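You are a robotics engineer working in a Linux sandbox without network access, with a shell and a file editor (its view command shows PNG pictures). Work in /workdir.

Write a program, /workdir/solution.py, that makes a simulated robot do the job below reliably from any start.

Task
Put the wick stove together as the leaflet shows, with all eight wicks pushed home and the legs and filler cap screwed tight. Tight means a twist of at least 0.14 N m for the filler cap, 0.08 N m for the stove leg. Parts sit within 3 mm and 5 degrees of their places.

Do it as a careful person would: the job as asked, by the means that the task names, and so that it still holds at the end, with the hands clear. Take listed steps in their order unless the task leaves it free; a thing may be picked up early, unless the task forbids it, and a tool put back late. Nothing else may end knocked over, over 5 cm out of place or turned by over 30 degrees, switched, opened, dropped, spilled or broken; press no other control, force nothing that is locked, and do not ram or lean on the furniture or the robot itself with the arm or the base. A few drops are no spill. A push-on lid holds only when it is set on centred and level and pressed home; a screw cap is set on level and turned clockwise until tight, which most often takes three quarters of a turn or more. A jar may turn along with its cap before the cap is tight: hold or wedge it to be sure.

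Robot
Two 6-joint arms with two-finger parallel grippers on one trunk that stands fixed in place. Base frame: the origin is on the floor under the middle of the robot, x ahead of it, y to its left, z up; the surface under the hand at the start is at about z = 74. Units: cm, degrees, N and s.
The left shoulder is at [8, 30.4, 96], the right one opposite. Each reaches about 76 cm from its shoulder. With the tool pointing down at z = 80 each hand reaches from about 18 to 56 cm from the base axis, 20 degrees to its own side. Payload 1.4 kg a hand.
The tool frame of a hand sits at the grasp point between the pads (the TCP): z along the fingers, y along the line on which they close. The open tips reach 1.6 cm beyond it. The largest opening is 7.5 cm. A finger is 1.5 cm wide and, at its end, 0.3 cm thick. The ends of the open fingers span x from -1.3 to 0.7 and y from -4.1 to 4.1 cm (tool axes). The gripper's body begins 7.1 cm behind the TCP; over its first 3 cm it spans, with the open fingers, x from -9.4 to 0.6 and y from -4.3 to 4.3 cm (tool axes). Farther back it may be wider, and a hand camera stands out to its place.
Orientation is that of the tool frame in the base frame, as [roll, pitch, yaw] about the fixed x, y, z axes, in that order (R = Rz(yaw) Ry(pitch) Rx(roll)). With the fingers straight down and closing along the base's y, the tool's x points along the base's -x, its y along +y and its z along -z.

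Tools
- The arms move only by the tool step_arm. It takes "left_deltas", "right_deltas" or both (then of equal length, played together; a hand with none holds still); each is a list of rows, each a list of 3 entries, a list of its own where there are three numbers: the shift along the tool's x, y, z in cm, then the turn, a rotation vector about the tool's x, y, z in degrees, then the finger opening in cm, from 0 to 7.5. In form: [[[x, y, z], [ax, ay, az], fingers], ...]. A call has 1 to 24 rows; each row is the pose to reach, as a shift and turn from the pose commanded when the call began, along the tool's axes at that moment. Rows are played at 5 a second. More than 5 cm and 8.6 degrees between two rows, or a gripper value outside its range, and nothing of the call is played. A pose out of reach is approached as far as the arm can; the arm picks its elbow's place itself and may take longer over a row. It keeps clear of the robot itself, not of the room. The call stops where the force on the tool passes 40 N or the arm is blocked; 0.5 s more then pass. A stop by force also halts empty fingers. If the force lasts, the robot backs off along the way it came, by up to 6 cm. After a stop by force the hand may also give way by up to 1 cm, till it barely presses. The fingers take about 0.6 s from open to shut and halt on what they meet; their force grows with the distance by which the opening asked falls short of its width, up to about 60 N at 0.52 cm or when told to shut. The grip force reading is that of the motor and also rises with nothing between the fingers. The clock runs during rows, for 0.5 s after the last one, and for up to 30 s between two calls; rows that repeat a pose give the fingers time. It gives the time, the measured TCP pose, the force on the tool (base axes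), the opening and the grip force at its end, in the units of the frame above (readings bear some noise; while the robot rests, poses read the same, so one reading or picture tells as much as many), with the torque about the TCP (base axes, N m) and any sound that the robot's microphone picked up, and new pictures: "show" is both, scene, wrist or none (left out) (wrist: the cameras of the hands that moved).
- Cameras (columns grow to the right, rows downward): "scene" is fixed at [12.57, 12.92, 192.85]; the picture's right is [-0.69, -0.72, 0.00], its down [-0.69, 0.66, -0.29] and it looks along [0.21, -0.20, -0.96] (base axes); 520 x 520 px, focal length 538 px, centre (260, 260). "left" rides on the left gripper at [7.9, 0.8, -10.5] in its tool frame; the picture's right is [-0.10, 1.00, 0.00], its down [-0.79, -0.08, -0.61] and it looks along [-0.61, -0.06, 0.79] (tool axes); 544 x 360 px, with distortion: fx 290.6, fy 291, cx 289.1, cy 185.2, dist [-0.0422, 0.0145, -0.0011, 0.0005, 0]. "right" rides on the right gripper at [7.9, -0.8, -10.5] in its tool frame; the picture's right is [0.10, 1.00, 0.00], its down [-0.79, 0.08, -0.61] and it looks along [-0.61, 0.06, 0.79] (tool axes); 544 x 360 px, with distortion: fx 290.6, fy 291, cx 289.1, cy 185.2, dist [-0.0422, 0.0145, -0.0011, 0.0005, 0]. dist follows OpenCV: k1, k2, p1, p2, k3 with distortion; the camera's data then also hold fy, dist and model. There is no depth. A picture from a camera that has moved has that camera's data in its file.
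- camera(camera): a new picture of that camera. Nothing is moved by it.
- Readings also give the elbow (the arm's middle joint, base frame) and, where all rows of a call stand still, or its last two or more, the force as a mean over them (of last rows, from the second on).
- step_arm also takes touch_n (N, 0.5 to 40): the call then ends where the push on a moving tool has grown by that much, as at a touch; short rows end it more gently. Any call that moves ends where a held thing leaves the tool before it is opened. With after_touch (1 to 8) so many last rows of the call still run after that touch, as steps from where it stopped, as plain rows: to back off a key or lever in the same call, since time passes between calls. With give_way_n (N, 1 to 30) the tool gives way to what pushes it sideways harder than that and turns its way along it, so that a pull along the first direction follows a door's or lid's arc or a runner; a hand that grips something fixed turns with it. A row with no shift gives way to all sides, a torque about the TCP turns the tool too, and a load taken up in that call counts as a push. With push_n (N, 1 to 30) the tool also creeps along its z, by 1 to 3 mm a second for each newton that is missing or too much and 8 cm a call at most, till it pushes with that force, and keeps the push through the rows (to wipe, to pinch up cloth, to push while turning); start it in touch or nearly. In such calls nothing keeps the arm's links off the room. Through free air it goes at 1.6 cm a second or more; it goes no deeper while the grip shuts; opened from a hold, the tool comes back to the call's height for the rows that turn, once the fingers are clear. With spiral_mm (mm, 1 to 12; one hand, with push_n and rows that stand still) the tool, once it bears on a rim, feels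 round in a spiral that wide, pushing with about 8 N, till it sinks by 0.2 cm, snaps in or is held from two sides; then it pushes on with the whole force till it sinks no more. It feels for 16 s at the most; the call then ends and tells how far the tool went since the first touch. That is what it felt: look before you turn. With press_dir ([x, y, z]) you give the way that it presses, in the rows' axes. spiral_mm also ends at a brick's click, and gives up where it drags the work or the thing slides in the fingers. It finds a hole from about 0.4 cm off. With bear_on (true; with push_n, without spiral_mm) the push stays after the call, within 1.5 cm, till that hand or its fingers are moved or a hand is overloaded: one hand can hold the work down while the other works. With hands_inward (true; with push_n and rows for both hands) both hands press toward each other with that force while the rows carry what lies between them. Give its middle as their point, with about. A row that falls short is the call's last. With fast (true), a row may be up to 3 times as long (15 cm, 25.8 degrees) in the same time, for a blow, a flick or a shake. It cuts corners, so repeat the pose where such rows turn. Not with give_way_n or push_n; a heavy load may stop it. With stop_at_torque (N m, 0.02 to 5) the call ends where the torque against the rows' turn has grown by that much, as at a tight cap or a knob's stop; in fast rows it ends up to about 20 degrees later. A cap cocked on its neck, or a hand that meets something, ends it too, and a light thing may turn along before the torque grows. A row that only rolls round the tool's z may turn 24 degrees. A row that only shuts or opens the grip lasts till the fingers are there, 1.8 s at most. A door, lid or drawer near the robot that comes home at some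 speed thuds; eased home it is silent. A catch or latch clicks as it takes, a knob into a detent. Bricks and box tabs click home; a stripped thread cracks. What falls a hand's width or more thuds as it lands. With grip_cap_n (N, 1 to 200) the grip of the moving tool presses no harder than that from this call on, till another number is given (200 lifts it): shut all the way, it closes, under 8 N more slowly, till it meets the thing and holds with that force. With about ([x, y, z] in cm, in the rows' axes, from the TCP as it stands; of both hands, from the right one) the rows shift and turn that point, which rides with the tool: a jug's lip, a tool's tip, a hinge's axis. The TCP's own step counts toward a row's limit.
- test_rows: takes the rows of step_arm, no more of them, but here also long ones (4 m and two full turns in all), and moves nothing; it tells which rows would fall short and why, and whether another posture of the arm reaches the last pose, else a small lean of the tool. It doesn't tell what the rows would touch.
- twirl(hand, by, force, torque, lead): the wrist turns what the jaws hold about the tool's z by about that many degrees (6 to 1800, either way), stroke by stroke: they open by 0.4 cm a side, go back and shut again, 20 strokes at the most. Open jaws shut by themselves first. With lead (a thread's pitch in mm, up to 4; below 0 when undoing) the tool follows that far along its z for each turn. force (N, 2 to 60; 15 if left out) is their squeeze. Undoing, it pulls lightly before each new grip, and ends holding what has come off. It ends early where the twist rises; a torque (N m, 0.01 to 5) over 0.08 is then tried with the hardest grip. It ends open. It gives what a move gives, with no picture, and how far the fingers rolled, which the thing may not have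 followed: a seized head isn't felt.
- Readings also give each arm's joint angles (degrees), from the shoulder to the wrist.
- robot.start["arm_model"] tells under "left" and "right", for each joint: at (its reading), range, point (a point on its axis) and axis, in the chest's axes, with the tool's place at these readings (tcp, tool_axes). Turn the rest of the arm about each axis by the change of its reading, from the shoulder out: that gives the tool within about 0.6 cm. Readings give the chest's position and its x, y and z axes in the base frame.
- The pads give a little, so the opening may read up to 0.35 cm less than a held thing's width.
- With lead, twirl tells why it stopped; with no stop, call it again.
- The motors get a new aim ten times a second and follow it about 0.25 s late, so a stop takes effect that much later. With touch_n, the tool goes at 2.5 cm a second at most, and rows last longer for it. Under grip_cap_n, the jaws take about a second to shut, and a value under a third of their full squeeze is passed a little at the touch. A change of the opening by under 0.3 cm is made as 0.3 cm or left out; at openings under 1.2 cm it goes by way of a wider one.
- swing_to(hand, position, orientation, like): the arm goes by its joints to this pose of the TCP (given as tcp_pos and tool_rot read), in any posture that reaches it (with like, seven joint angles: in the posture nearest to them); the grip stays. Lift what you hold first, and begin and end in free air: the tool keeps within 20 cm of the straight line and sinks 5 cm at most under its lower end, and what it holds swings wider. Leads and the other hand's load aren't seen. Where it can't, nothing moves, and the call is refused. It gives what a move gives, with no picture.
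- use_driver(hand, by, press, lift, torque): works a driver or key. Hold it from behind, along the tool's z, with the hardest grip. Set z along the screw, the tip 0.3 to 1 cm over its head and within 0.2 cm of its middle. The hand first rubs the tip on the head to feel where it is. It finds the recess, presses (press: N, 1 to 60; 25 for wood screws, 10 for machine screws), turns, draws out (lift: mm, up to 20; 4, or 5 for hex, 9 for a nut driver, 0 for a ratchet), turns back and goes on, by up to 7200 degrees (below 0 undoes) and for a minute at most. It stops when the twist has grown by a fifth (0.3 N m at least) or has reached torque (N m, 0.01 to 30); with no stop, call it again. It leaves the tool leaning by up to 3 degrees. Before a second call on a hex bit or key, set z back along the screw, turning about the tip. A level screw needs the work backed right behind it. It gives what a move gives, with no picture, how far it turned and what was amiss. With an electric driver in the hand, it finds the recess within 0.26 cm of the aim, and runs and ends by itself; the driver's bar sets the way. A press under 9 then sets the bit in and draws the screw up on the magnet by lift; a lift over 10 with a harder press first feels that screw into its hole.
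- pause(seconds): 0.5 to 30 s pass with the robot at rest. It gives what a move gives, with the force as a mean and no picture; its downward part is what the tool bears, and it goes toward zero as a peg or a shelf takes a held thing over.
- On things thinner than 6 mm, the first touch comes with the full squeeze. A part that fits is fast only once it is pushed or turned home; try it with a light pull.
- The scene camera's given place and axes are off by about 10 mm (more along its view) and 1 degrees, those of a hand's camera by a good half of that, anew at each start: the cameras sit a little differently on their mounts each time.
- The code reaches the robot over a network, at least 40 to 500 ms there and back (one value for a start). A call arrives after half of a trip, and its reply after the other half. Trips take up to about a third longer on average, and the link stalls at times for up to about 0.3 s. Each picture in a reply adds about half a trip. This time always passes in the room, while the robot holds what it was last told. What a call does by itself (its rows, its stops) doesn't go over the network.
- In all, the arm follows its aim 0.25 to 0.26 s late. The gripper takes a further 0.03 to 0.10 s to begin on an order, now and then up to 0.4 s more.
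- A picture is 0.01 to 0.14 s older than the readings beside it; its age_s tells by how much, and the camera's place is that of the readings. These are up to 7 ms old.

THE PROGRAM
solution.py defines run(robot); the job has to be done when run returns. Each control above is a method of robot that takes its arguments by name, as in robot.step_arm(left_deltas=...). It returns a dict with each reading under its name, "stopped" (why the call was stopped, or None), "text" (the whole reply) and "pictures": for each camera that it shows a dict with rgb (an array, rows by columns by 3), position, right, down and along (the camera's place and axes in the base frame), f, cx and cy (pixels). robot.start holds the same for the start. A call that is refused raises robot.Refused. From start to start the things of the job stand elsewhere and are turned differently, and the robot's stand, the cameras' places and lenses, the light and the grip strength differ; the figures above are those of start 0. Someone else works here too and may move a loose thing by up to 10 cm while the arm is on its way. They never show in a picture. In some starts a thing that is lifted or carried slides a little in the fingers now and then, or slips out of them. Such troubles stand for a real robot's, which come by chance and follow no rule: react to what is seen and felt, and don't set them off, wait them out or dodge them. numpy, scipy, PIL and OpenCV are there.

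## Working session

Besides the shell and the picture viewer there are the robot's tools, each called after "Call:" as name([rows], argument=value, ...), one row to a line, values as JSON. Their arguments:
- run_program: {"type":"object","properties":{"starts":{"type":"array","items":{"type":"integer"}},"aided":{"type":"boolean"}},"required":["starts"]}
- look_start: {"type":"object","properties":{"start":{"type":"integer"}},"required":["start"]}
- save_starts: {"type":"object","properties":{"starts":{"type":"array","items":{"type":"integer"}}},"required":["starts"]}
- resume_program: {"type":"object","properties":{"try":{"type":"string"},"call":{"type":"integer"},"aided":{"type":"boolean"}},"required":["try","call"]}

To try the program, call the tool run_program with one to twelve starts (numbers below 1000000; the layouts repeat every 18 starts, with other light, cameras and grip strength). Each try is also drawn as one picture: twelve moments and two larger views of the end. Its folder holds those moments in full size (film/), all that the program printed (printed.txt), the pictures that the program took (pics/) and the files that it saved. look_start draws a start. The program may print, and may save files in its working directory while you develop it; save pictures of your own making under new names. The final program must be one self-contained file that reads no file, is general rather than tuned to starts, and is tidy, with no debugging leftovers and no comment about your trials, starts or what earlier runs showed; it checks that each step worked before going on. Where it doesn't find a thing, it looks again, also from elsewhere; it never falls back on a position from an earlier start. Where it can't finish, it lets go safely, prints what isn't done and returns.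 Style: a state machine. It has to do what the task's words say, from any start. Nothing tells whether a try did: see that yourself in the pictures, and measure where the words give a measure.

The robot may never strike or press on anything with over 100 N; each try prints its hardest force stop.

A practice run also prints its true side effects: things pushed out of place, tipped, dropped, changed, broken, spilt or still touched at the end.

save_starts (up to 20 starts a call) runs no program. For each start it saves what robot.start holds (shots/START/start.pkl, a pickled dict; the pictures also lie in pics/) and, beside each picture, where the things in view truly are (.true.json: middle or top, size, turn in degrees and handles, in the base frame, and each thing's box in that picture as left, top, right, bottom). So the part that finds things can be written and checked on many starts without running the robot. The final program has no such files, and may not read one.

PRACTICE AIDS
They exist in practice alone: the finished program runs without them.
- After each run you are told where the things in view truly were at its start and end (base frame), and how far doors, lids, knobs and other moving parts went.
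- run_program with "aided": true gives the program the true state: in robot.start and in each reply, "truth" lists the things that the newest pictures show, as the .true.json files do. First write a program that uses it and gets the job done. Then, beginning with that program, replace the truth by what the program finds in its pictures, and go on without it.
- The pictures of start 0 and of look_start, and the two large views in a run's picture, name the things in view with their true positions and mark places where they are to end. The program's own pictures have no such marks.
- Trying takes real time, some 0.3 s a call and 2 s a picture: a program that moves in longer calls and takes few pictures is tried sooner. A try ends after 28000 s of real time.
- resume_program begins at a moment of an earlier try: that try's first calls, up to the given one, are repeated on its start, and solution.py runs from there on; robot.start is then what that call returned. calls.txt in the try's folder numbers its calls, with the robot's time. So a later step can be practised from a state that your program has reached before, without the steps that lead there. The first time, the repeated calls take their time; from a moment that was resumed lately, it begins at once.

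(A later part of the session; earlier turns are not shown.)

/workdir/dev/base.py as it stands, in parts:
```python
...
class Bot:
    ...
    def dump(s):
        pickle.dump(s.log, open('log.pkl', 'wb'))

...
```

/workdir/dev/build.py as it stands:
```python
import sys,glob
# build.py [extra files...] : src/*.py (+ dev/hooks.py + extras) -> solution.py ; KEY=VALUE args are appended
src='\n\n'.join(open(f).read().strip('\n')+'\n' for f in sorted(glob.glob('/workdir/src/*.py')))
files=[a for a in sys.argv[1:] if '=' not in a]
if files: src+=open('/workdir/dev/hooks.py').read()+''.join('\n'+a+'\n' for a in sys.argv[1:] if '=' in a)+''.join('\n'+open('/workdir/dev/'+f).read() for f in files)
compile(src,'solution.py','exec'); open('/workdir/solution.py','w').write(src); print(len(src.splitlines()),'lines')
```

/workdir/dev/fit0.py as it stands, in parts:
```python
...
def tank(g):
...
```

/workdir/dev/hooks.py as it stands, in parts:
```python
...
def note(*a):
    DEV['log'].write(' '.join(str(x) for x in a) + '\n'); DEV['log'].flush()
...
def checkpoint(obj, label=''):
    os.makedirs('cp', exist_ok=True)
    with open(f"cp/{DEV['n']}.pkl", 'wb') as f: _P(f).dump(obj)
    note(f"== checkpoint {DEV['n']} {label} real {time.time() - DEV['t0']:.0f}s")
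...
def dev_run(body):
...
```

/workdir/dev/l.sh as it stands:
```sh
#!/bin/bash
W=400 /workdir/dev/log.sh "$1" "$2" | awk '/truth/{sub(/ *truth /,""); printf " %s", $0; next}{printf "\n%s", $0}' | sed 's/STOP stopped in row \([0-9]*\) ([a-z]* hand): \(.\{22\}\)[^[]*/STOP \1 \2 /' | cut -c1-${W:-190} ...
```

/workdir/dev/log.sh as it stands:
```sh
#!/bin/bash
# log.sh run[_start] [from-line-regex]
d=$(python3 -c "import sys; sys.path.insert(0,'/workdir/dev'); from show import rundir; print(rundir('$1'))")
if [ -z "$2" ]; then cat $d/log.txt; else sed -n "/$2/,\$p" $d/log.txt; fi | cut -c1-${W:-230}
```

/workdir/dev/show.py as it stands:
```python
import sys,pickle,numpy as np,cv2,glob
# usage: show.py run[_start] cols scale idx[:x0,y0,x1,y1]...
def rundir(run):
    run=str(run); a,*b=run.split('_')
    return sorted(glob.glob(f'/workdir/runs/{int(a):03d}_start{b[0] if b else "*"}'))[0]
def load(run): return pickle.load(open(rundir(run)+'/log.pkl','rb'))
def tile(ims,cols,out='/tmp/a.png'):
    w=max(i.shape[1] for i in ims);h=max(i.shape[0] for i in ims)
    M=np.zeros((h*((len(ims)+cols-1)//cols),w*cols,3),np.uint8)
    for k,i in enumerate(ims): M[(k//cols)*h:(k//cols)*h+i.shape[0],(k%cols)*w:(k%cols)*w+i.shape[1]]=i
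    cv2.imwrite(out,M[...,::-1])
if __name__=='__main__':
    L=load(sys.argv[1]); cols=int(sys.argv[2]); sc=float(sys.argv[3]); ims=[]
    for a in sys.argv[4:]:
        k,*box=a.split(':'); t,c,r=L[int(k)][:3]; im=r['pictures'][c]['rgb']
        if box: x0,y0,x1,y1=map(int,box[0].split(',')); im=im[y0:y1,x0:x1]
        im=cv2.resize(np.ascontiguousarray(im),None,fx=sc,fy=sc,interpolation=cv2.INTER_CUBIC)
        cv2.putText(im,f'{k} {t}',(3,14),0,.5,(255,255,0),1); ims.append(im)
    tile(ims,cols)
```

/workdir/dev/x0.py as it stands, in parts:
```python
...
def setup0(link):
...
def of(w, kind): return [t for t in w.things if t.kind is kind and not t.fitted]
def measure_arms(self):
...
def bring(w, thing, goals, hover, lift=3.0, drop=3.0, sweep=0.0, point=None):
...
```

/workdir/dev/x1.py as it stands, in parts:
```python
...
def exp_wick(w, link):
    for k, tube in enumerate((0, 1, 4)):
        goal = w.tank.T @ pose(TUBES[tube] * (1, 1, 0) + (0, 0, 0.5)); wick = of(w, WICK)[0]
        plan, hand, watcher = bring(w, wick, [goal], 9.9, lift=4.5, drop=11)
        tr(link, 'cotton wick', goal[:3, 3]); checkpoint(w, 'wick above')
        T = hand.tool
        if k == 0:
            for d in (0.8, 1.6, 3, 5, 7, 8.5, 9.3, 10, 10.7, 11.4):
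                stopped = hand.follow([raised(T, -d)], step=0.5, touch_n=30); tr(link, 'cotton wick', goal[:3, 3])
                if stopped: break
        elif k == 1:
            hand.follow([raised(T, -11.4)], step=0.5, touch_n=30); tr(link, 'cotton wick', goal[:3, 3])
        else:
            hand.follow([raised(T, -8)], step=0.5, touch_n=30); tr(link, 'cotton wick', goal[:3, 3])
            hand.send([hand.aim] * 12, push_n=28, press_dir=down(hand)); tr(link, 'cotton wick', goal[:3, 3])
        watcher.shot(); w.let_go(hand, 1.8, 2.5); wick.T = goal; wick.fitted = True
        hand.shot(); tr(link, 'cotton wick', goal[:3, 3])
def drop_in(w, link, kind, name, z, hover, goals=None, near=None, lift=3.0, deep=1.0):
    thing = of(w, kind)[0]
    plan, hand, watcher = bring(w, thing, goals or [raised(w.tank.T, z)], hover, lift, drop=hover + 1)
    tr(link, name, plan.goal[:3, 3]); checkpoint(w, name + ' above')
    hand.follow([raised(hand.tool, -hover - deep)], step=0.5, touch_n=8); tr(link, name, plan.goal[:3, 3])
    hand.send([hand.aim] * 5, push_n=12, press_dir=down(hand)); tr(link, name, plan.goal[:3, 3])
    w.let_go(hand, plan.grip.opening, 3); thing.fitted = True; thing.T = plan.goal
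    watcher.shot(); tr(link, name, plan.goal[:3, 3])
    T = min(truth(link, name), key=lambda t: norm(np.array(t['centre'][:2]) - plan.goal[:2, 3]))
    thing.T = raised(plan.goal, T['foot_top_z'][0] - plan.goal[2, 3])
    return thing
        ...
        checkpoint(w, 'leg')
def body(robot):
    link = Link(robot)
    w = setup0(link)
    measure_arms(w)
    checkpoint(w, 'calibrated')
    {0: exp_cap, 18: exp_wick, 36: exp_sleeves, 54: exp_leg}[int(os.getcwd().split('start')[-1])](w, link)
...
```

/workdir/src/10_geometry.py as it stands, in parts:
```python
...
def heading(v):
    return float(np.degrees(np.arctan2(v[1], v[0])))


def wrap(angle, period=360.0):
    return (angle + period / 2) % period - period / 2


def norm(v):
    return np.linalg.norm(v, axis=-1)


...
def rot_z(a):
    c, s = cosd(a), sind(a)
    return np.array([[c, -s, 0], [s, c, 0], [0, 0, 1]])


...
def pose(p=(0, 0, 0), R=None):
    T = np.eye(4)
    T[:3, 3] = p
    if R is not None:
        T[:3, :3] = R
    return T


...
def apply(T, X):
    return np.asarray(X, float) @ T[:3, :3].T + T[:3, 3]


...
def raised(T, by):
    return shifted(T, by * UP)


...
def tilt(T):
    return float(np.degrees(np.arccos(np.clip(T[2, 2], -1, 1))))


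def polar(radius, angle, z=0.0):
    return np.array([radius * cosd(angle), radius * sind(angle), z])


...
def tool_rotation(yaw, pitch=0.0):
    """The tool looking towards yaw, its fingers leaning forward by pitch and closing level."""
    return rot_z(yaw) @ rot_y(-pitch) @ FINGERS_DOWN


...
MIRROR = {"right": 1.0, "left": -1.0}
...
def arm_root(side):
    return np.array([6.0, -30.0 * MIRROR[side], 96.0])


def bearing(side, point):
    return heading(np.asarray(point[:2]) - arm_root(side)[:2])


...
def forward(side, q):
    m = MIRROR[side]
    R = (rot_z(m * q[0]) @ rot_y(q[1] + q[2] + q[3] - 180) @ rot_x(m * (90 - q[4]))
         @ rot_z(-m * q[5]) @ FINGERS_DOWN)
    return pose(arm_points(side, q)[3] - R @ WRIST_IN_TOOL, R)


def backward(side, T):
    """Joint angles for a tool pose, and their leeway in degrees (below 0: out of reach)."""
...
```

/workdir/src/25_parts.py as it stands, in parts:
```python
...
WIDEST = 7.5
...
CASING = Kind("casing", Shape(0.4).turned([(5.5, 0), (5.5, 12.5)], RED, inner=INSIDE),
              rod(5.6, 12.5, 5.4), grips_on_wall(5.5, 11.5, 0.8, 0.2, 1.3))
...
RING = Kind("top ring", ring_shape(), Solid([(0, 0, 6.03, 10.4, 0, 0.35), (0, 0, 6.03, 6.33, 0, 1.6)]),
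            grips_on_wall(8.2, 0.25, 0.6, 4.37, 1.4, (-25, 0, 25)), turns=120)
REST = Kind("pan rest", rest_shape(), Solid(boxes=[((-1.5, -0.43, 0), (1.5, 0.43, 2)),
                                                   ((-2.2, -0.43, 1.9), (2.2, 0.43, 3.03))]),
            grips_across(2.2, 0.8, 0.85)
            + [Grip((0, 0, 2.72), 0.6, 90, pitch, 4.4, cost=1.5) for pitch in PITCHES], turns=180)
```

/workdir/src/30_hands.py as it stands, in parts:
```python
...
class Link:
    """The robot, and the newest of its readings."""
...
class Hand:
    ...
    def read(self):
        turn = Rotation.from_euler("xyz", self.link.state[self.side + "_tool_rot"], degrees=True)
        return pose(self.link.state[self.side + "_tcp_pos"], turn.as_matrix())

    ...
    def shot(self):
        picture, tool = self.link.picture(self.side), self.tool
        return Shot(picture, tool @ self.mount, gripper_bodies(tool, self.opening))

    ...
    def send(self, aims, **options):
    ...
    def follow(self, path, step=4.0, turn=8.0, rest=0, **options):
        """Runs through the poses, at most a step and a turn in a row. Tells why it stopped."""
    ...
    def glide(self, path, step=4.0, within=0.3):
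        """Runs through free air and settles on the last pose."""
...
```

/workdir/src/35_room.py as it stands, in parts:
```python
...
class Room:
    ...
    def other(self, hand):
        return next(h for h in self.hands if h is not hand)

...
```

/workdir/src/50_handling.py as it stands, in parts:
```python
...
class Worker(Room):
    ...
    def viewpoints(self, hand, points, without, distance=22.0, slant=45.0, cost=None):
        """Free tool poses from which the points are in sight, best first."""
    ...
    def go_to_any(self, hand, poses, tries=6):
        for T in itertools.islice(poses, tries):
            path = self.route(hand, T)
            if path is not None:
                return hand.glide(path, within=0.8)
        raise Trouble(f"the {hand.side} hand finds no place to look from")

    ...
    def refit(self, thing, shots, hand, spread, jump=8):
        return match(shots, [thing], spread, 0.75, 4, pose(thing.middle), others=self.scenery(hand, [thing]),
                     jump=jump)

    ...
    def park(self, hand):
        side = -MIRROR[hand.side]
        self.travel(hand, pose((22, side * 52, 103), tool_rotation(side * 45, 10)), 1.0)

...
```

```bash
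cd /workdir; W=130 dev/l.sh 13_54 'seen .-0.01' | grep -v 'x 0.0cm 0d\|tank \[\|fast=' | sed -n '4,22p;38,60p'
```

```text
#115 t171 l 8x 0.9cm 50d push_n=4 > 37.98,-4.48,92.77 F -5,4,5 Mz -0.03 o 1.46   []
#119 t180 l 13x 1.6cm 100d stop_a=0.15 > 38.12,-4.69,92.17 F -10,5,-0 Mz 0.07 o 1.47   []
#123 t189 l 13x 1.6cm 100d stop_a=0.15 > 38.10,-4.65,92.11 F -9,5,-0 Mz 0.05 o 1.49   []
#127 t197 l 13x 1.6cm 100d stop_a=0.15 > 38.09,-4.67,92.23 F -6,4,-0 Mz 0.05 o 1.47   []
#131 t205 l 13x 1.6cm 100d stop_a=0.15 > 38.06,-4.56,92.21 F -0,-3,-0 Mz 0.06 o 1.47   []
#135 t213 l 13x 1.6cm 100d stop_a=0.15 > 38.02,-4.74,92.16 F -7,4,0 Mz 0.06 o 1.47   []
#139 t221 l 13x 1.6cm 100d stop_a=0.15 > 38.06,-4.78,92.18 F -10,4,0 Mz 0.06 o 1.47   []
#143 t229 l 13x 1.6cm 100d stop_a=0.15 > 38.04,-4.72,92.34 F 6,-8,1 Mz 0.07 o 1.47   []
#147 t237 l 13x 1.6cm 100d stop_a=0.15 > 38.05,-4.68,92.24 F -9,4,0 Mz 0.02 o 1.47   []
#151 t245 l 13x 1.6cm 100d stop_a=0.15 > 38.04,-4.57,92.11 F -10,7,-1 Mz 0.06 o 1.47   []
#155 t253 l 13x 1.6cm 100d stop_a=0.15 > 38.02,-4.59,92.09 F -5,0,0 Mz 0.08 o 1.47   []
#159 t260 l 13x 1.6cm 100d stop_a=0.15 > 37.35,-4.95,92.22 F -4,4,1 Mz -0.14 o 1.47 STOP 5 the torque grew by the []
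#160 t261 l 1x 0.0cm 3d stop_a=1 > 37.40,-4.92,92.21 F 0,-2,2 Mz 0.12 o 1.47   []
#161 t262 l 1x 0.0cm 3d stop_a=1 > 37.41,-4.86,92.21 F 4,-5,5 Mz 0.15 o 1.47   []
#162 t262 l 1x 0.0cm 3d stop_a=1 > 37.42,-4.85,92.18 F -7,8,-0 Mz 0.11 o 1.47   [] [([42.2, 2.2, 79.0], -93.0, 0, [74.0, 84.0])]
#164 t265 l 1x 3.5cm 2d > 37.24,-4.63,95.63 F -3,3,-4 Mz -0.03 o 2.67   []
== checkpoint 165 leg real 338s
PLAN leg 0.4 left 30
#166 t270 l 17x 44.2cm 24d > 24.91,37.52,91.80 F 1,1,2 Mz 0.03 o 2.67  
#185 t292 l 8x 0.9cm 50d push_n=4 > 51.20,2.67,92.57 F -13,4,4 Mz 0.07 o 1.47   []
#189 t299 l 13x 1.6cm 100d stop_a=0.15 > 51.63,2.68,91.75 F -13,3,1 Mz 0.03 o 1.47   []
#193 t307 l 13x 1.6cm 100d stop_a=0.15 > 51.55,3.14,91.68 F -15,4,-0 Mz 0.04 o 1.49   []
#197 t314 l 13x 1.6cm 100d stop_a=0.15 > 51.54,3.21,91.70 F -14,4,1 Mz 0.05 o 1.47   []
#201 t322 l 13x 1.6cm 100d stop_a=0.15 > 51.53,3.17,91.73 F -13,3,-1 Mz 0.01 o 1.47   []
#205 t330 l 13x 1.6cm 100d stop_a=0.15 > 51.60,3.22,91.62 F -14,4,2 Mz 0.05 o 1.5   []
#209 t338 l 13x 1.6cm 100d stop_a=0.15 > 51.55,3.07,91.81 F -9,3,0 Mz 0.07 o 1.47   []
#213 t346 l 13x 1.6cm 100d stop_a=0.15 > 51.57,3.20,91.70 F -14,4,1 Mz 0.08 o 1.47   []
#217 t353 l 13x 1.6cm 100d stop_a=0.15 > 51.56,3.16,91.82 F 0,-2,1 Mz 0.08 o 1.49   []
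#221 t360 l 13x 1.6cm 100d stop_a=0.15 > 51.57,3.19,91.76 F -14,5,0 Mz 0.05 o 1.47   []
#225 t369 l 13x 1.6cm 100d stop_a=0.15 > 51.55,3.20,91.79 F -14,5,-0 Mz 0.1 o 1.47   []
#229 t375 l 13x 1.6cm 100d stop_a=0.15 > 50.71,2.91,91.86 F 2,-1,1 Mz -0.09 o 1.47 STOP 8 the torque grew by the []
#230 t376 l 1x 0.1cm 3d stop_a=1 > 50.73,2.96,91.86 F -0,-3,0 Mz 0.19 o 1.47   []
#231 t377 l 1x 0.1cm 3d stop_a=1 > 50.75,3.04,91.85 F -5,1,0 Mz 0.06 o 1.47   []
#232 t378 l 1x 0.1cm 3d stop_a=1 > 50.79,3.08,91.82 F -10,5,-1 Mz 0.02 o 1.46   [] [([42.9, 2.0, 79.0], -88.0, 0, [74.0, 84.0])]
#234 t380 l 1x 3.5cm 1d > 50.84,3.06,95.50 F -9,5,-3 Mz -0.07 o 2.66   []
== checkpoint 235 leg real 489s
real 489 s
```

```bash
cd /workdir; grep 'leg \[' runs/013_start54/log.txt | tail -3; python3 dev/fits.py 13_54 4 1.6 250x300 21 42
```

```text
   fit35 leg [175] a=0.88 n=89 d=0.42,-0.19,-0.13 r=1.4,-0.3,-0.0
   fit38 leg [180] a=0.85 n=85 d=0.18,0.22,-0.12 r=0.6,-0.5,0.0
   fit41 leg [183] a=0.87 n=86 d=0.25,0.13,-0.08 r=0.6,-0.9,0.0Traceback (most recent call last):
  File "/workdir/dev/fits.py", line 21, in <module>
    F=FS[int(a.rstrip('b'))]; shots,b0,b1,oth=unpack(run,F)
      ~~^^^^^^^^^^^^^^^^^^^^
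IndexError: list index out of range
```

View /tmp/a.png

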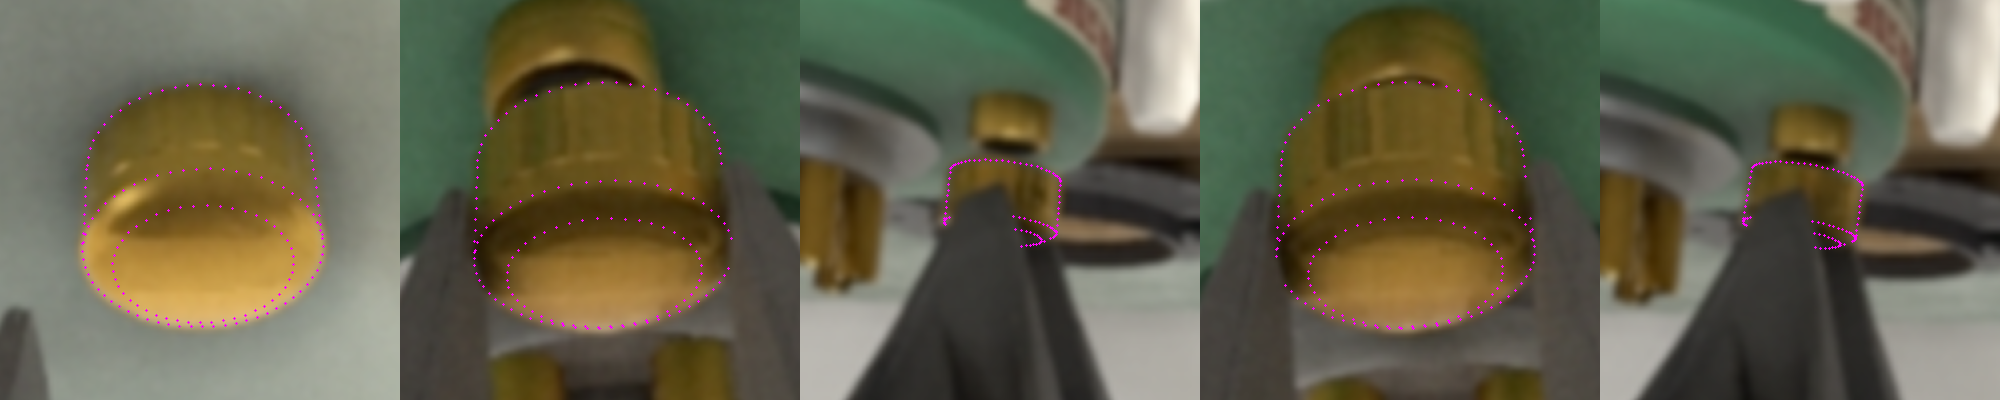

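```bash
cd /workdir
python3 - <<'EOF'
s=open('dev/x1.py').read()
s=s.replace("(0, 0, 0.5)); wick","(0, 0, 1.2)); wick").replace("[goal], 9.9, lift","[goal], 9.2, lift").replace("wick.T = goal;","wick.T = raised(goal, -.5);")
s=s.replace("hand.follow([raised(hand.tool, -hover - deep)], step=0.5, touch_n=8)","hand.follow([raised(hand.tool, -hover - deep)], step=0.5, touch_n=16)")
s=s.replace("plan, hand, watcher = bring(w, thing, goals or [raised(w.tank.T, z)], hover, lift, drop=hover + 1)","plan, hand, watcher = bring(w, thing, goals or [raised(w.tank.T, z)], hover, lift, drop=hover + 1)")
s=s[:s.index('def body')]+'''
def examine(w, thing, spread, n=2):
    hand = min(w.hands, key=lambda h: norm(arm_root(h.side) - thing.place)); shots = []
    w.park(w.other(hand)); hand.asked = WIDEST
    for turn in (-35, 35)[:n]:
        yaw = bearing(hand.side, thing.place) + turn
        w.go_to_any(hand, w.viewpoints(hand, apply(thing.T, thing.kind.hull[::5]), [thing], 24, 45, lambda T: (wrap(heading(-T[:3, 0] + T[:3, 2]) - yaw) / 15) ** 2))
        shots.append(hand.shot()); w.refit(thing, shots, hand, spread, 20)
    note('examined', thing.kind.name, thing.place, tilt(thing.T), heading(thing.T[:3, 0]))
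def exp_casing(w, link):
    examine(w, of(w, CASING)[0], [1, 1, .5, 6, 6, .01])
    drop_in(w, link, CASING, 'burner casing', 5.7, 5.4, deep=0.5)
def exp_rest(w, link):
    ring = of(w, RING)[0]; examine(w, ring, [1, 1, .3, 1, 1, 4]); ring.fitted = True
    REST0 = [t for t in of(w, REST)][0]; REST0.T = pose(REST0.place, rot_z(-42 + 90))
    examine(w, REST0, [1, 1, .2, .5, .5, 10])
def exp_friction(w, link):
    rng = np.random.default_rng(0); out = []
    hand = w.hands[int(os.getcwd().split('start')[-1]) // 18 % 2]
    for r, z, pitch in ((40, 96, 10), (52, 98, 30), (58, 99, 50)):
        b = 40 * -MIRROR[hand.side]
        hand.glide([pose(arm_root(hand.side) * (1, 1, 0) + polar(r, b * 0.3, z), tool_rotation(b * 0.3, pitch))])
        q0 = backward(hand.side, hand.aim)[0]; q = q0.copy(); scale = np.array([1, 1, 1, 2, 2, 2])
        for k in range(52):
            if k < 40:
                q = q + rng.normal(size=6) * scale * rng.choice([0.12, 0.3, 0.8]) - 0.15 * (q - q0); Q = [q, q]
            else:
                q = q0 + rng.normal(size=6) * scale * .5
                Q = [q + a * np.array([.6, .6, -.6, 1.2, 1.2, 1.2]) for a in ([1, -.8, .6, -.45, .3, -.15, 0] if k % 2 else [1, 1, -.7, -.7, .45, .45, -.25, -.25, 0])]
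            hand.send([forward(hand.side, x) for x in Q]); out.append((r, k, q.copy(), backward(hand.side, hand.read)[0], link.state[hand.side + '_joint angles']))
    pickle.dump(out, open('fr.pkl', 'wb'))
def body(robot):
    link = Link(robot)
    w = setup0(link); n = int(os.getcwd().split('start')[-1])
    if n >= 72: return exp_friction(w, link)
    measure_arms(w)
    checkpoint(w, 'calibrated')
    {0: exp_rest, 18: exp_wick, 36: exp_casing}[n](w, link)
run = dev_run(body)
'''
open('dev/x1.py','w').write(s)
EOF
python3 dev/build.py x0.py x1.py
```

```text
1484 lines
```

Call:
run_program(starts=[18,36,72,90], aided=true)

```text
start 18: the program ran to its end; ended at 46 s after 26 calls; force stops 0; side effects: none; picture: runs/014_start18/film.png
truly, at the start (base frame, cm): stove tank middle [42.3, 2.2, 79.0], turned -92.0 degrees; cotton wick middle [25.5, -13.7, 80.2], turned -90.0 degrees; cotton wick middle [25.5, -17.2, 80.2], turned -90.0 degrees; cotton wick middle [25.5, -20.7, 80.2], turned -90.0 degrees; cotton wick middle [25.5, -24.2, 80.2], turned -90.0 degrees; cotton wick middle [25.5, -27.7, 80.2], turned -90.0 degrees; cotton wick middle [25.5, -31.2, 80.2], turned -90.0 degrees; cotton wick middle [25.5, -34.7, 80.2], turned -90.0 degrees; cotton wick middle [25.5, -38.2, 80.2], turned -90.0 degrees; narrow pierced sleeve middle [23.5, -0.7, 77.5], turned 111.0 degrees; flame spreader middle [34.5, -24.0, 76.3], turned -90.0 degrees; wide pierced sleeve middle [46.6, -20.2, 79.9], turned -171.0 degrees; burner casing middle [53.5, -41.6, 80.9], turned -56.0 degrees; top ring middle [43.0, 27.7, 77.0], turned -93.0 degrees; pan rest middle [21.0, -20.2, 75.5], turned -42.0 degrees; pan rest middle [21.3, -38.6, 75.5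], turned -71.0 degrees
truly, at the end (base frame, cm): stove tank middle [42.3, 2.2, 79.0], turned -92.0 degrees; cotton wick middle [25.5, -13.7, 80.2], turned -90.0 degrees; cotton wick middle [25.5, -17.2, 80.2], turned -90.0 degrees; cotton wick middle [25.5, -20.7, 80.2], turned -90.0 degrees; cotton wick middle [25.5, -24.2, 80.2], turned -90.0 degrees; cotton wick middle [25.5, -27.7, 80.2], turned -90.0 degrees; cotton wick middle [25.5, -31.2, 80.2], turned -90.0 degrees; cotton wick middle [25.5, -34.7, 80.2], turned -90.0 degrees; cotton wick middle [25.5, -38.2, 80.2], turned -90.0 degrees; narrow pierced sleeve middle [23.5, -0.7, 77.5], turned 111.0 degrees; flame spreader middle [34.5, -24.0, 76.3], turned -90.0 degrees; wide pierced sleeve middle [46.6, -20.2, 79.9], turned -171.0 degrees; burner casing middle [53.5, -41.6, 80.9], turned -56.0 degrees; top ring middle [43.0, 27.7, 77.0], turned -93.0 degrees; pan rest middle [21.0, -20.2, 75.5], turned -42.0 degrees; pan rest middle [21.3, -38.6, 75.5], turned -71.0 degrees
le "solution.py", line 1193, in pick
    raise Trouble(f"the {thing.kind.name} is not where it was")
<run_path>.Trouble: the wick is not where it was

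start 36: the program ran to its end; ended at 76 s after 49 calls; force stops 0; side effects: none; picture: runs/014_start36/film.png
truly, at the start (base frame, cm): stove tank middle [42.3, 2.2, 79.0], turned -92.0 degrees; cotton wick middle [25.5, -13.7, 80.2], turned -90.0 degrees; cotton wick middle [25.5, -17.2, 80.2], turned -90.0 degrees; cotton wick middle [25.5, -20.7, 80.2], turned -90.0 degrees; cotton wick middle [25.5, -24.2, 80.2], turned -90.0 degrees; cotton wick middle [25.5, -27.7, 80.2], turned -90.0 degrees; cotton wick middle [25.5, -31.2, 80.2], turned -90.0 degrees; cotton wick middle [25.5, -34.7, 80.2], turned -90.0 degrees; cotton wick middle [25.5, -38.2, 80.2], turned -90.0 degrees; narrow pierced sleeve middle [23.5, -0.7, 77.5], turned 111.0 degrees; flame spreader middle [34.5, -24.0, 76.3], turned -90.0 degrees; wide pierced sleeve middle [46.6, -20.2, 79.9], turned -171.0 degrees; burner casing middle [53.5, -41.6, 80.9], turned -56.0 degrees; top ring middle [43.0, 27.7, 77.0], turned -93.0 degrees; pan rest middle [21.0, -20.2, 75.5], turned -42.0 degrees; pan rest middle [21.3, -38.6, 75.5], turned -71.0 degrees
truly, at the end (base frame, cm): stove tank middle [42.3, 2.2, 79.0], turned -92.0 degrees; cotton wick middle [25.5, -13.8, 80.2], turned -90.0 degrees; cotton wick middle [25.5, -17.3, 80.2], turned -90.0 degrees; cotton wick middle [25.5, -20.8, 80.2], turned -90.0 degrees; cotton wick middle [25.5, -24.3, 80.2], turned -90.0 degrees; cotton wick middle [25.5, -27.8, 80.2], turned -90.0 degrees; cotton wick middle [25.5, -31.3, 80.2], turned -90.0 degrees; cotton wick middle [25.5, -34.8, 80.2], turned -90.0 degrees; cotton wick middle [25.5, -38.3, 80.2], turned -90.0 degrees; narrow pierced sleeve middle [23.5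, -0.7, 77.5], turned 111.0 degrees; flame spreader middle [34.5, -24.0, 76.3], turned -90.0 degrees; wide pierced sleeve middle [46.6, -20.2, 79.9], turned -171.0 degrees; burner casing middle [42.4, 2.2, 85.7], turned 17.0 degrees; top ring middle [43.0, 27.7, 77.0], turned -93.0 degrees; pan rest middle [21.0, -20.2, 75.5], turned -42.0 degrees; pan rest middle [21.3, -38.6, 75.5], turned -71.0 degrees

start 72: the program ran to its end; ended at 203 s after 159 calls; force stops 0; side effects: none; picture: runs/014_start72/film.png
truly, at the start (base frame, cm): stove tank middle [42.3, 2.2, 79.0], turned -92.0 degrees; cotton wick middle [25.5, -13.7, 80.2], turned -90.0 degrees; cotton wick middle [25.5, -17.2, 80.2], turned -90.0 degrees; cotton wick middle [25.5, -20.7, 80.2], turned -90.0 degrees; cotton wick middle [25.5, -24.2, 80.2], turned -90.0 degrees; cotton wick middle [25.5, -27.7, 80.2], turned -90.0 degrees; cotton wick middle [25.5, -31.2, 80.2], turned -90.0 degrees; cotton wick middle [25.5, -34.7, 80.2], turned -90.0 degrees; cotton wick middle [25.5, -38.2, 80.2], turned -90.0 degrees; narrow pierced sleeve middle [23.5, -0.7, 77.5], turned 111.0 degrees; flame spreader middle [34.5, -24.0, 76.3], turned -90.0 degrees; wide pierced sleeve middle [46.6, -20.2, 79.9], turned -171.0 degrees; burner casing middle [53.5, -41.6, 80.9], turned -56.0 degrees; top ring middle [43.0, 27.7, 77.0], turned -93.0 degrees; pan rest middle [21.0, -20.2, 75.5], turned -42.0 degrees; pan rest middle [21.3, -38.6, 75.5], turned -71.0 degrees
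truly, at the end (base frame, cm): stove tank middle [42.3, 2.2, 79.0], turned -92.0 degrees; cotton wick middle [25.5, -13.7, 80.2], turned -90.0 degrees; cotton wick middle [25.5, -17.2, 80.2], turned -90.0 degrees; cotton wick middle [25.5, -20.7, 80.2], turned -90.0 degrees; cotton wick middle [25.5, -24.2, 80.2], turned -90.0 degrees; cotton wick middle [25.5, -27.7, 80.2], turned -90.0 degrees; cotton wick middle [25.5, -31.2, 80.2], turned -90.0 degrees; cotton wick middle [25.5, -34.7, 80.2], turned -90.0 degrees; cotton wick middle [25.5, -38.2, 80.2], turned -90.0 degrees; narrow pierced sleeve middle [23.5, -0.7, 77.5], turned 111.0 degrees; flame spreader middle [34.5, -24.0, 76.3], turned -90.0 degrees; wide pierced sleeve middle [46.6, -20.2, 79.9], turned -171.0 degrees; burner casing middle [53.5, -41.6, 80.9], turned -56.0 degrees; top ring middle [43.0, 27.7, 77.0], turned -93.0 degrees; pan rest middle [21.0, -20.2, 75.5], turned -42.0 degrees; pan rest middle [21.3, -38.6, 75.5], turned -71.0 degrees

start 90: the program ran to its end; ended at 234 s after 159 calls; force stops 0; side effects: none; picture: runs/014_start90/film.png
truly, at the start (base frame, cm): stove tank middle [42.3, 2.2, 79.0], turned -92.0 degrees; cotton wick middle [25.5, -13.7, 80.2], turned -90.0 degrees; cotton wick middle [25.5, -17.2, 80.2], turned -90.0 degrees; cotton wick middle [25.5, -20.7, 80.2], turned -90.0 degrees; cotton wick middle [25.5, -24.2, 80.2], turned -90.0 degrees; cotton wick middle [25.5, -27.7, 80.2], turned -90.0 degrees; cotton wick middle [25.5, -31.2, 80.2], turned -90.0 degrees; cotton wick middle [25.5, -34.7, 80.2], turned -90.0 degrees; cotton wick middle [25.5, -38.2, 80.2], turned -90.0 degrees; narrow pierced sleeve middle [23.5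, -0.7, 77.5], turned 111.0 degrees; flame spreader middle [34.5, -24.0, 76.3], turned -90.0 degrees; wide pierced sleeve middle [46.6, -20.2, 79.9], turned -171.0 degrees; burner casing middle [53.5, -41.6, 80.9], turned -56.0 degrees; top ring middle [43.0, 27.7, 77.0], turned -93.0 degrees; pan rest middle [21.0, -20.2, 75.5], turned -42.0 degrees; pan rest middle [21.3, -38.6, 75.5], turned -71.0 degrees
truly, at the end (base frame, cm): stove tank middle [42.3, 2.2, 79.0], turned -92.0 degrees; cotton wick middle [25.5, -13.7, 80.2], turned -90.0 degrees; cotton wick middle [25.5, -17.2, 80.2], turned -90.0 degrees; cotton wick middle [25.5, -20.7, 80.2], turned -90.0 degrees; cotton wick middle [25.5, -24.2, 80.2], turned -90.0 degrees; cotton wick middle [25.5, -27.7, 80.2], turned -90.0 degrees; cotton wick middle [25.5, -31.2, 80.2], turned -90.0 degrees; cotton wick middle [25.5, -34.7, 80.2], turned -90.0 degrees; cotton wick middle [25.5, -38.2, 80.2], turned -90.0 degrees; narrow pierced sleeve middle [23.5, -0.7, 77.5], turned 111.0 degrees; flame spreader middle [34.5, -24.0, 76.3], turned -90.0 degrees; wide pierced sleeve middle [46.6, -20.2, 79.9], turned -171.0 degrees; burner casing middle [53.5, -41.6, 80.9], turned -56.0 degrees; top ring middle [43.0, 27.7, 77.0], turned -93.0 degrees; pan rest middle [21.0, -20.2, 75.5], turned -42.0 degrees; pan rest middle [21.3, -38.6, 75.5], turned -71.0 degrees
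```

```bash
cd /workdir; dev/l.sh 14_18 PLAN | grep -v 'tank \[\|x 0.[0-3]cm [01]d >' | head -64
```

```text
PLAN wick 0.4 left 20
#23 t40 r 20x 53.0cm 123d > 21.23,-51.58,102.65 F 2,-2,1 Mz -0.01 o 7.5  
#24 t45 l 20x 61.3cm 97d > 33.07,-6.77,90.39 F -5,7,-2 Mz 0.06 o 2.17  
#25 t46 l 5x 10.9cm 12d > 24.79,-13.84,88.44 F -2,4,-0 Mz 0.01 o 2.17  
   fit12 wick [26] a=0.42 n=86 d=0.84,-0.64,0.21 r=-0.3,0.2,0.0
Traceback (most recent call last):
  File "solution.py", line 1319, in run
    try: body(robot)
         ~~~~^^^^^^^
  File "solution.py", line 1483, in body
    {0: exp_rest, 18: exp_wick, 36: exp_casing}[n](w, link)
    ~~~~~~~~~~~~~~~~~~~~~~~~~~~~~~~~~~~~~~~~~~~~~~^^^^^^^^^
  File "solution.py", line 1408, in exp_wick
    plan, hand, watcher = bring(w, wick, [goal], 9.2, lift=4.5, drop=11)
                          ~~~~~^^^^^^^^^^^^^^^^^^^^^^^^^^^^^^^^^^^^^^^^^
  File "solution.py", line 1378, in bring
    w.pick(thing, plan, lift); hand = plan.hand
    ~~~~~~^^^^^^^^^^^^^^^^^^^
  File "solution.py", line 1193, in pick
    raise Trouble(f"the {thing.kind.name} is not where it was")
<run_path>.Trouble: the wick is not where it was

real 45 s
```

```bash
cd /workdir; python3 dev/fits.py 14_18 2 1.5 544x360 12b 12 && echo ok; dev/l.sh 14_36 calibrated | grep -v 'tank \[\|x 0.[0-3]cm [01]d >' | head -40
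```

```text
ok

== checkpoint 22 calibrated real 35s
#23 t36 l 2x 0.4cm 3d > 22.02,51.74,102.95 F 1,2,1 Mz 0.03 o 7.5  
#24 t41 r 20x 35.6cm 127d > 49.51,-37.46,90.59 F -4,2,-1 Mz 0.02 o 7.5  
   fit12 casing [25] a=0.87 n=155 d=0.77,0.67,-0.16 r=3.8,2.3,0.0
#26 t44 r 11x 5.7cm 72d > 48.28,-42.98,90.35 F -6,2,-2 Mz -0.04 o 7.5  
   fit13 casing [25, 27] a=0.75 n=322 d=0.05,0.13,-0.00 r=1.0,-0.5,0.0
examined casing [ 54.31 -40.81  74.53] 5.192495820709413 0.1352553036145245
PLAN casing 0.7 right 20
#28 t48 r 5x 8.0cm 23d > 53.44,-36.77,89.99 F -5,1,-0 Mz 0.04 o 1.47  
   fit14 casing [29] a=0.85 n=137 d=-0.02,0.20,0.11 r=0.1,0.4,0.0
#31 t51 r 2x 3.0cm 0d touch_=12 > 53.37,-36.46,87.28 F 0,-0,0 Mz 0.02 o 1.47  
#33 t53 r 4x 3.1cm 1d > 53.24,-36.33,89.93 F 4,-1,-1 Mz -0.04 o 0.18  
#34 t57 l 13x 38.7cm 86d > 26.63,13.81,98.08 F 1,-2,1 Mz -0.05 o 7.5  
#35 t62 r 20x 43.0cm 74d > 37.05,2.63,98.08 F -5,-4,-3 Mz 0.0 o 0.18  
#37 t64 r 2x 0.4cm 1d > 37.52,2.85,97.89 F 2,2,-0 Mz 0.0 o 0.18  
   fit17 casing [39] a=0.96 n=158 d=0.11,-0.23,-0.16 r=-2.2,-1.6,0.0
#40 t65 r 2x 0.5cm 3d > 37.57,2.36,97.36 F 1,1,-3 Mz -0.04 o 0.18  
   fit20 casing [44] a=0.98 n=163 d=0.01,0.00,0.02 r=-0.3,-0.2,0.0
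seen [-0.02 -0.04  5.45] 0.5 [([42.4, 2.2, 91.5], 16.0, 2, [84.9, 98.0])]
== checkpoint 44 burner casing above real 75s
#45 t71 r 12x 5.9cm 0d touch_=16 > 37.66,2.53,91.81 F 3,4,4 Mz -0.04 o 0.18   [([42.5, 2.1, 85.8], 17.0, 1, [79.5, 92.2])]
#46 t73 r 5x 0.0cm 0d push_n=12 > 37.58,2.57,91.53 F 2,3,12 Mz -0.04 o 0.18   [([42.4, 2.2, 85.7], 17.0, 0, [79.5, 92.0])]
#48 t76 r 3x 3.2cm 0d > 37.87,2.72,94.20 F -2,-0,-2 Mz 0.0 o 1.47   [([42.4, 2.2, 85.7], 17.0, 0, [79.5, 92.0])]
real 89 s
```

View /tmp/a.png

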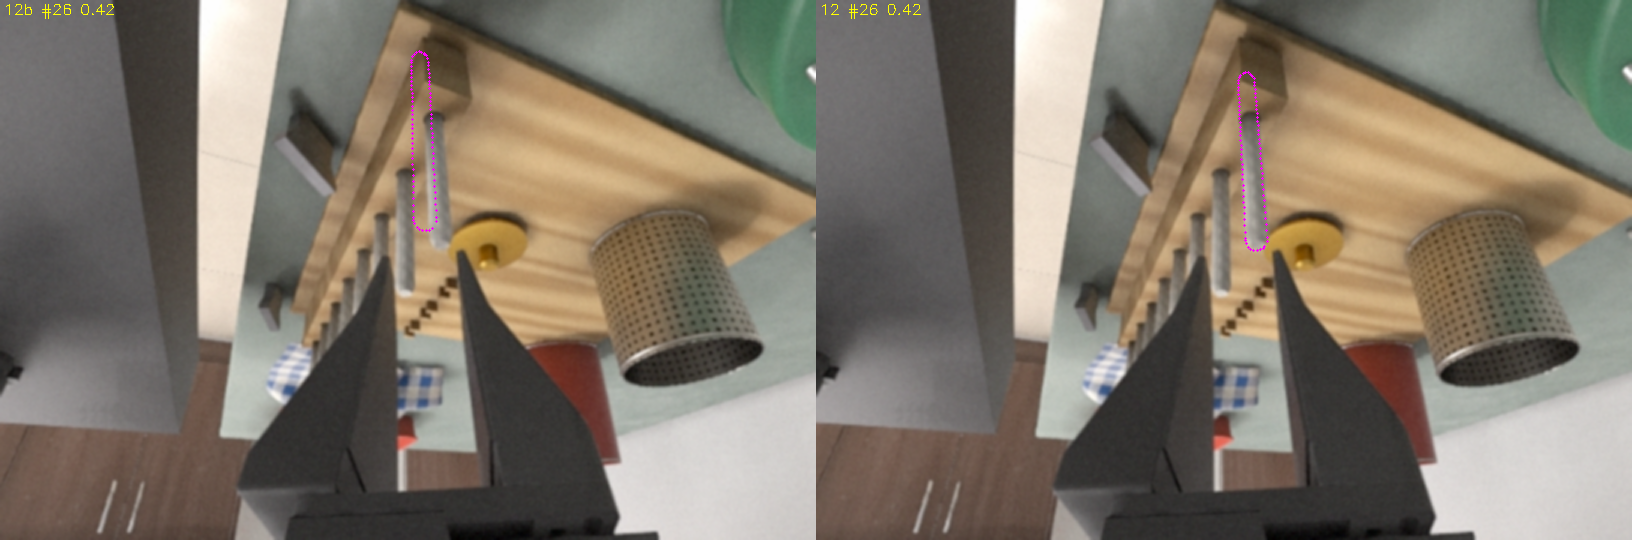

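```bash
cd /workdir; cat > /tmp/t.py <<'EOF'
import pickle,numpy as np
np.set_printoptions(precision=2,suppress=True,linewidth=200)
for s in (72,90):
    D=pickle.load(open(f'/workdir/runs/014_start{s}/fr.pkl','rb'))
    for r in (40,52,58):
        E=[d for d in D if d[0]==r]; A=np.array([d[2] for d in E]); Q=np.array([d[3] for d in E]); e=Q-A
        dq=np.diff(Q[:40],axis=0); ee=e[1:40]; thr=np.array([.05,.05,.05,.12,.12,.12])
        up=[ee[dq[:,j]>thr[j],j] for j in range(6)]; dn=[ee[dq[:,j]<-thr[j],j] for j in range(6)]
        mu=np.array([u.mean() for u in up]); md=np.array([u.mean() for u in dn])
        print(s,r,'half',(md-mu)/2,'centre',(md+mu)/2,'sd',np.array([np.r_[u-u.mean(),d-d.mean()].std() for u,d in zip(up,dn)]))
        print('    wiggle fast',(e[41::2]-(md+mu)/2).mean(0),e[41::2].std(0),' slow',(e[40::2]-(md+mu)/2).mean(0),e[40::2].std(0))
E=[d for d in D if d[0]==52][:40]; A=np.array([d[2] for d in E]); Q=np.array([d[3] for d in E])
print(np.c_[np.diff(A[:,1]),np.diff(Q[:,1]),(Q-A)[1:,1]].T)
EOF
python3 /tmp/t.py
```

```text
72 40 half [ 0.01  0.03 -0.09  0.11  0.13  0.09] centre [ 0.08  0.04 -0.01  0.08  0.03  0.05] sd [0.07 0.17 0.25 0.24 0.11 0.1 ]
    wiggle fast [-0.02 -0.07  0.07 -0.11 -0.03 -0.01] [0.07 0.07 0.16 0.11 0.1  0.09]  slow [-0.02 -0.15  0.23 -0.24 -0.09 -0.15] [0.05 0.1  0.12 0.14 0.16 0.08]
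72 52 half [ 0.02  0.03 -0.13 -0.07  0.04  0.08] centre [ 0.04 -0.16  0.36 -0.21 -0.    0.05] sd [0.08 0.27 0.51 0.35 0.15 0.13]
    wiggle fast [ 0.03  0.14 -0.29  0.09  0.02 -0.02] [0.05 0.1  0.16 0.11 0.05 0.05]  slow [ 0.01  0.02  0.04 -0.12 -0.04 -0.04] [0.06 0.15 0.31 0.15 0.15 0.08]
72 58 half [ 0.01  0.03 -0.15  0.01  0.07  0.11] centre [ 0.05 -0.08  0.23 -0.2   0.07  0.01] sd [0.08 0.23 0.38 0.33 0.17 0.14]
    wiggle fast [-0.01  0.02  0.02  0.02 -0.07 -0.03] [0.07 0.14 0.35 0.33 0.11 0.05]  slow [-0.02 -0.08  0.24 -0.16 -0.09 -0.02] [0.04 0.09 0.25 0.23 0.1  0.1 ]
90 40 half [ 0.01  0.01 -0.12  0.09  0.17  0.1 ] centre [ 0.01  0.05 -0.05  0.05 -0.05 -0.03] sd [0.07 0.15 0.21 0.19 0.14 0.13]
    wiggle fast [ 0.05 -0.05  0.07 -0.09  0.05  0.03] [0.03 0.11 0.21 0.17 0.1  0.09]  slow [ 0.05 -0.09  0.1  -0.17 -0.02 -0.03] [0.03 0.09 0.13 0.09 0.03 0.06]
90 52 half [ 0.01  0.03 -0.14  0.02  0.07  0.1 ] centre [ 0.08 -0.01 -0.07  0.04 -0.02  0.07] sd [0.08 0.21 0.41 0.3  0.14 0.15]
    wiggle fast [ 0.01  0.05 -0.03 -0.01  0.1  -0.01] [0.03 0.18 0.37 0.27 0.04 0.07]  slow [-0.03 -0.15  0.45 -0.44 -0.04 -0.07] [0.02 0.11 0.08 0.04 0.07 0.09]
90 58 half [ 0.01  0.03 -0.05 -0.03  0.09  0.09] centre [ 0.09 -0.05  0.09 -0.01  0.09  0.04] sd [0.08 0.12 0.26 0.25 0.21 0.11]
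    wiggle fast [ 0.03 -0.03 -0.03  0.03  0.09  0.  ] [0.04 0.15 0.35 0.32 0.1  0.08]  slow [-0.02 -0.05  0.11 -0.19 -0.1  -0.03] [0.07 0.11 0.36 0.28 0.16 0.09]
[[-0.12 -0.   -0.08  0.83 -0.07  0.01  0.85 -0.6  -0.18  0.02  0.64 -0.06  0.12  0.43 -0.98  0.05  0.74 -0.2   0.15  0.12 -0.55 -0.48 -0.06 -0.08 -0.1  -0.56 -0.06 -0.74  0.06  0.13 -0.04  0.35
   0.33 -0.98  0.12  0.31  0.01  0.5   0.37]
 [-0.26  0.32 -0.03  0.43  0.28 -0.2   0.85 -0.21 -0.03 -0.49  0.49  0.19  0.13  0.54 -0.89  0.03  0.64 -0.07  0.07  0.15 -0.24 -0.66 -0.05 -0.26 -0.01 -0.79  0.04 -0.76  0.06  0.16 -0.27  0.45
  -0.12 -0.45 -0.21  0.62  0.01  0.11  0.43]
 [-0.26  0.07  0.12 -0.28  0.07 -0.14 -0.13  0.25  0.4  -0.1  -0.26 -0.01 -0.    0.11  0.2   0.18  0.08  0.2   0.13  0.16  0.47  0.29  0.3   0.13  0.21 -0.02  0.07  0.05  0.05  0.08 -0.15 -0.05
  -0.5   0.03 -0.31  0.    0.   -0.39 -0.33]]
```

```bash
cd /workdir; cat > /tmp/t.py <<'EOF'
exec(open('/workdir/dev/lib.py').read())
for s,side in ((72,'left'),(90,'right')):
    D=pickle.load(open(f'/workdir/runs/014_start{s}/fr.pkl','rb'))
    for r in (40,52,58):
        E=[d for d in D if d[0]==r]; Rz=rot_z(-MIRROR[side]*E[0][2][0])
        A=np.array([Rz@forward(side,d[2])[:3,3] for d in E]); P=np.array([Rz@forward(side,d[3])[:3,3] for d in E]); e=P-A
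        d=A[1:40]-P[:39]; out=[]
        for j in range(3):
            X=np.c_[np.ones(39),np.clip(d[:,j],-.2,.2),e[:39,j]]; c=np.linalg.lstsq(X,e[1:40,j],rcond=None)[0]; out.append((c,(e[1:40,j]-X@c).std()))
        print(s,r,'mean',e[:40].mean(0),'sd',e[:40].std(0),'wig sd',e[41::2].std(0),e[40::2].std(0),'|',*[f'{c[1:]} {sd:.2f}' for c,sd in out])
    if s==72:
        E=[d for d in D if d[0]==52]; Rz=rot_z(-MIRROR[side]*E[0][2][0]); A=np.array([Rz@forward(side,d[2])[:3,3] for d in E]); P=np.array([Rz@forward(side,d[3])[:3,3] for d in E])
        print(np.c_[np.diff(A[:26,0]),np.diff(P[:26,0]),(P-A)[1:26,0]].T)
EOF
python3 /tmp/t.py; grep -A14 '^#20 ' runs/014_start72/log.txt | cut -c1-90
```

```text
72 40 mean [-0.02 -0.06 -0.  ] sd [0.05 0.05 0.06] wig sd [0.03 0.03 0.03] [0.07 0.03 0.04] | [-0.18  0.25] 0.04 [-0.1  0.2] 0.05 [-0.14  0.15] 0.05
72 52 mean [-0.04 -0.05 -0.04] sd [0.07 0.06 0.09] wig sd [0.02 0.04 0.03] [0.04 0.04 0.08] | [-0.21  0.23] 0.05 [-0.23  0.26] 0.05 [-0.23  0.01] 0.08
72 58 mean [-0.04 -0.05 -0.09] sd [0.08 0.06 0.1 ] wig sd [0.04 0.05 0.1 ] [0.02 0.02 0.06] | [-0.15  0.54] 0.06 [-0.2   0.38] 0.04 [-0.35  0.09] 0.07
[[-0.16 -0.14 -0.01 -0.88  0.28  0.19  1.36  0.52 -0.25 -0.09 -0.57  0.26  0.3   0.2  -0.77  0.02 -0.05 -0.13 -0.19 -0.17  0.09  2.53 -0.01 -0.34 -0.2 ]
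 [-0.08 -0.12 -0.01 -0.92  0.17  0.26  1.26  0.47 -0.23 -0.05 -0.57  0.26  0.33  0.2  -0.67 -0.06 -0.08 -0.03 -0.15 -0.26  0.11  2.44  0.1  -0.31 -0.27]
 [ 0.03  0.06  0.06  0.02 -0.08 -0.01 -0.11 -0.17 -0.15 -0.11 -0.1  -0.11 -0.08 -0.08  0.02 -0.06 -0.09  0.    0.04 -0.05 -0.04 -0.12 -0.02  0.01 -0.07]]
90 40 mean [0.01 0.03 0.  ] sd [0.05 0.06 0.05] wig sd [0.03 0.02 0.04] [0.03 0.02 0.02] | [-0.21  0.11] 0.04 [-0.23  0.25] 0.04 [-0.17  0.  ] 0.04
90 52 mean [0.01 0.08 0.03] sd [0.05 0.06 0.07] wig sd [0.04 0.03 0.05] [0.03 0.03 0.07] | [-0.17  0.19] 0.04 [-0.17  0.01] 0.05 [-0.16 -0.08] 0.07
90 58 mean [-0.02  0.08 -0.03] sd [0.04 0.05 0.1 ] wig sd [0.03 0.04 0.1 ] [0.04 0.04 0.1 ] | [-0.19 -0.02] 0.04 [-0.23  0.13] 0.04 [-0.38  0.03] 0.08
#20 t20 l 2x 0.3cm 1d > 44.22,36.30,95.58 F -2,-0,-1 Mz 0.02 o 7.5  
#21 t21 l 2x 0.4cm 1d > 44.38,36.61,95.70 F -1,-2,-1 Mz 0.06 o 7.5  
#22 t22 l 2x 0.4cm 1d > 44.20,36.97,95.70 F 2,0,2 Mz -0.01 o 7.5  
#23 t23 l 2x 0.3cm 1d > 44.13,36.94,95.98 F 6,1,2 Mz -0.03 o 7.5  
#24 t24 l 2x 0.4cm 1d > 44.49,37.16,95.91 F 0,-1,-0 Mz 0.0 o 7.5  
#25 t25 l 2x 0.3cm 1d > 44.69,37.37,95.95 F 1,0,1 Mz 0.01 o 7.5  
#26 t26 l 2x 0.4cm 1d > 45.03,37.55,96.05 F -4,-1,-1 Mz -0.03 o 7.5  
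#27 t27 l 2x 0.2cm 1d > 45.07,37.59,95.94 F -0,0,1 Mz -0.05 o 7.5  
#28 t28 l 2x 0.3cm 1d > 44.92,37.54,95.74 F -3,-1,-1 Mz 0.0 o 7.5  
#29 t29 l 2x 1.3cm 1d > 45.53,38.62,95.89 F -4,-1,-1 Mz 0.04 o 7.5  
#30 t30 l 2x 0.9cm 2d > 45.53,37.96,96.04 F 4,1,1 Mz 0.0 o 7.5  
#31 t31 l 2x 0.6cm 1d > 45.29,38.05,96.54 F -6,-2,-3 Mz 0.1 o 7.5  
#32 t32 l 2x 0.3cm 1d > 45.49,37.74,96.79 F -2,-1,-1 Mz 0.05 o 7.5  
#33 t33 l 2x 0.6cm 1d > 45.42,38.21,96.47 F 0,-2,1 Mz 0.01 o 7.5  
#34 t34 l 2x 0.3cm 1d > 45.22,38.24,96.29 F 1,-0,1 Mz 0.01 o 7.5  
```

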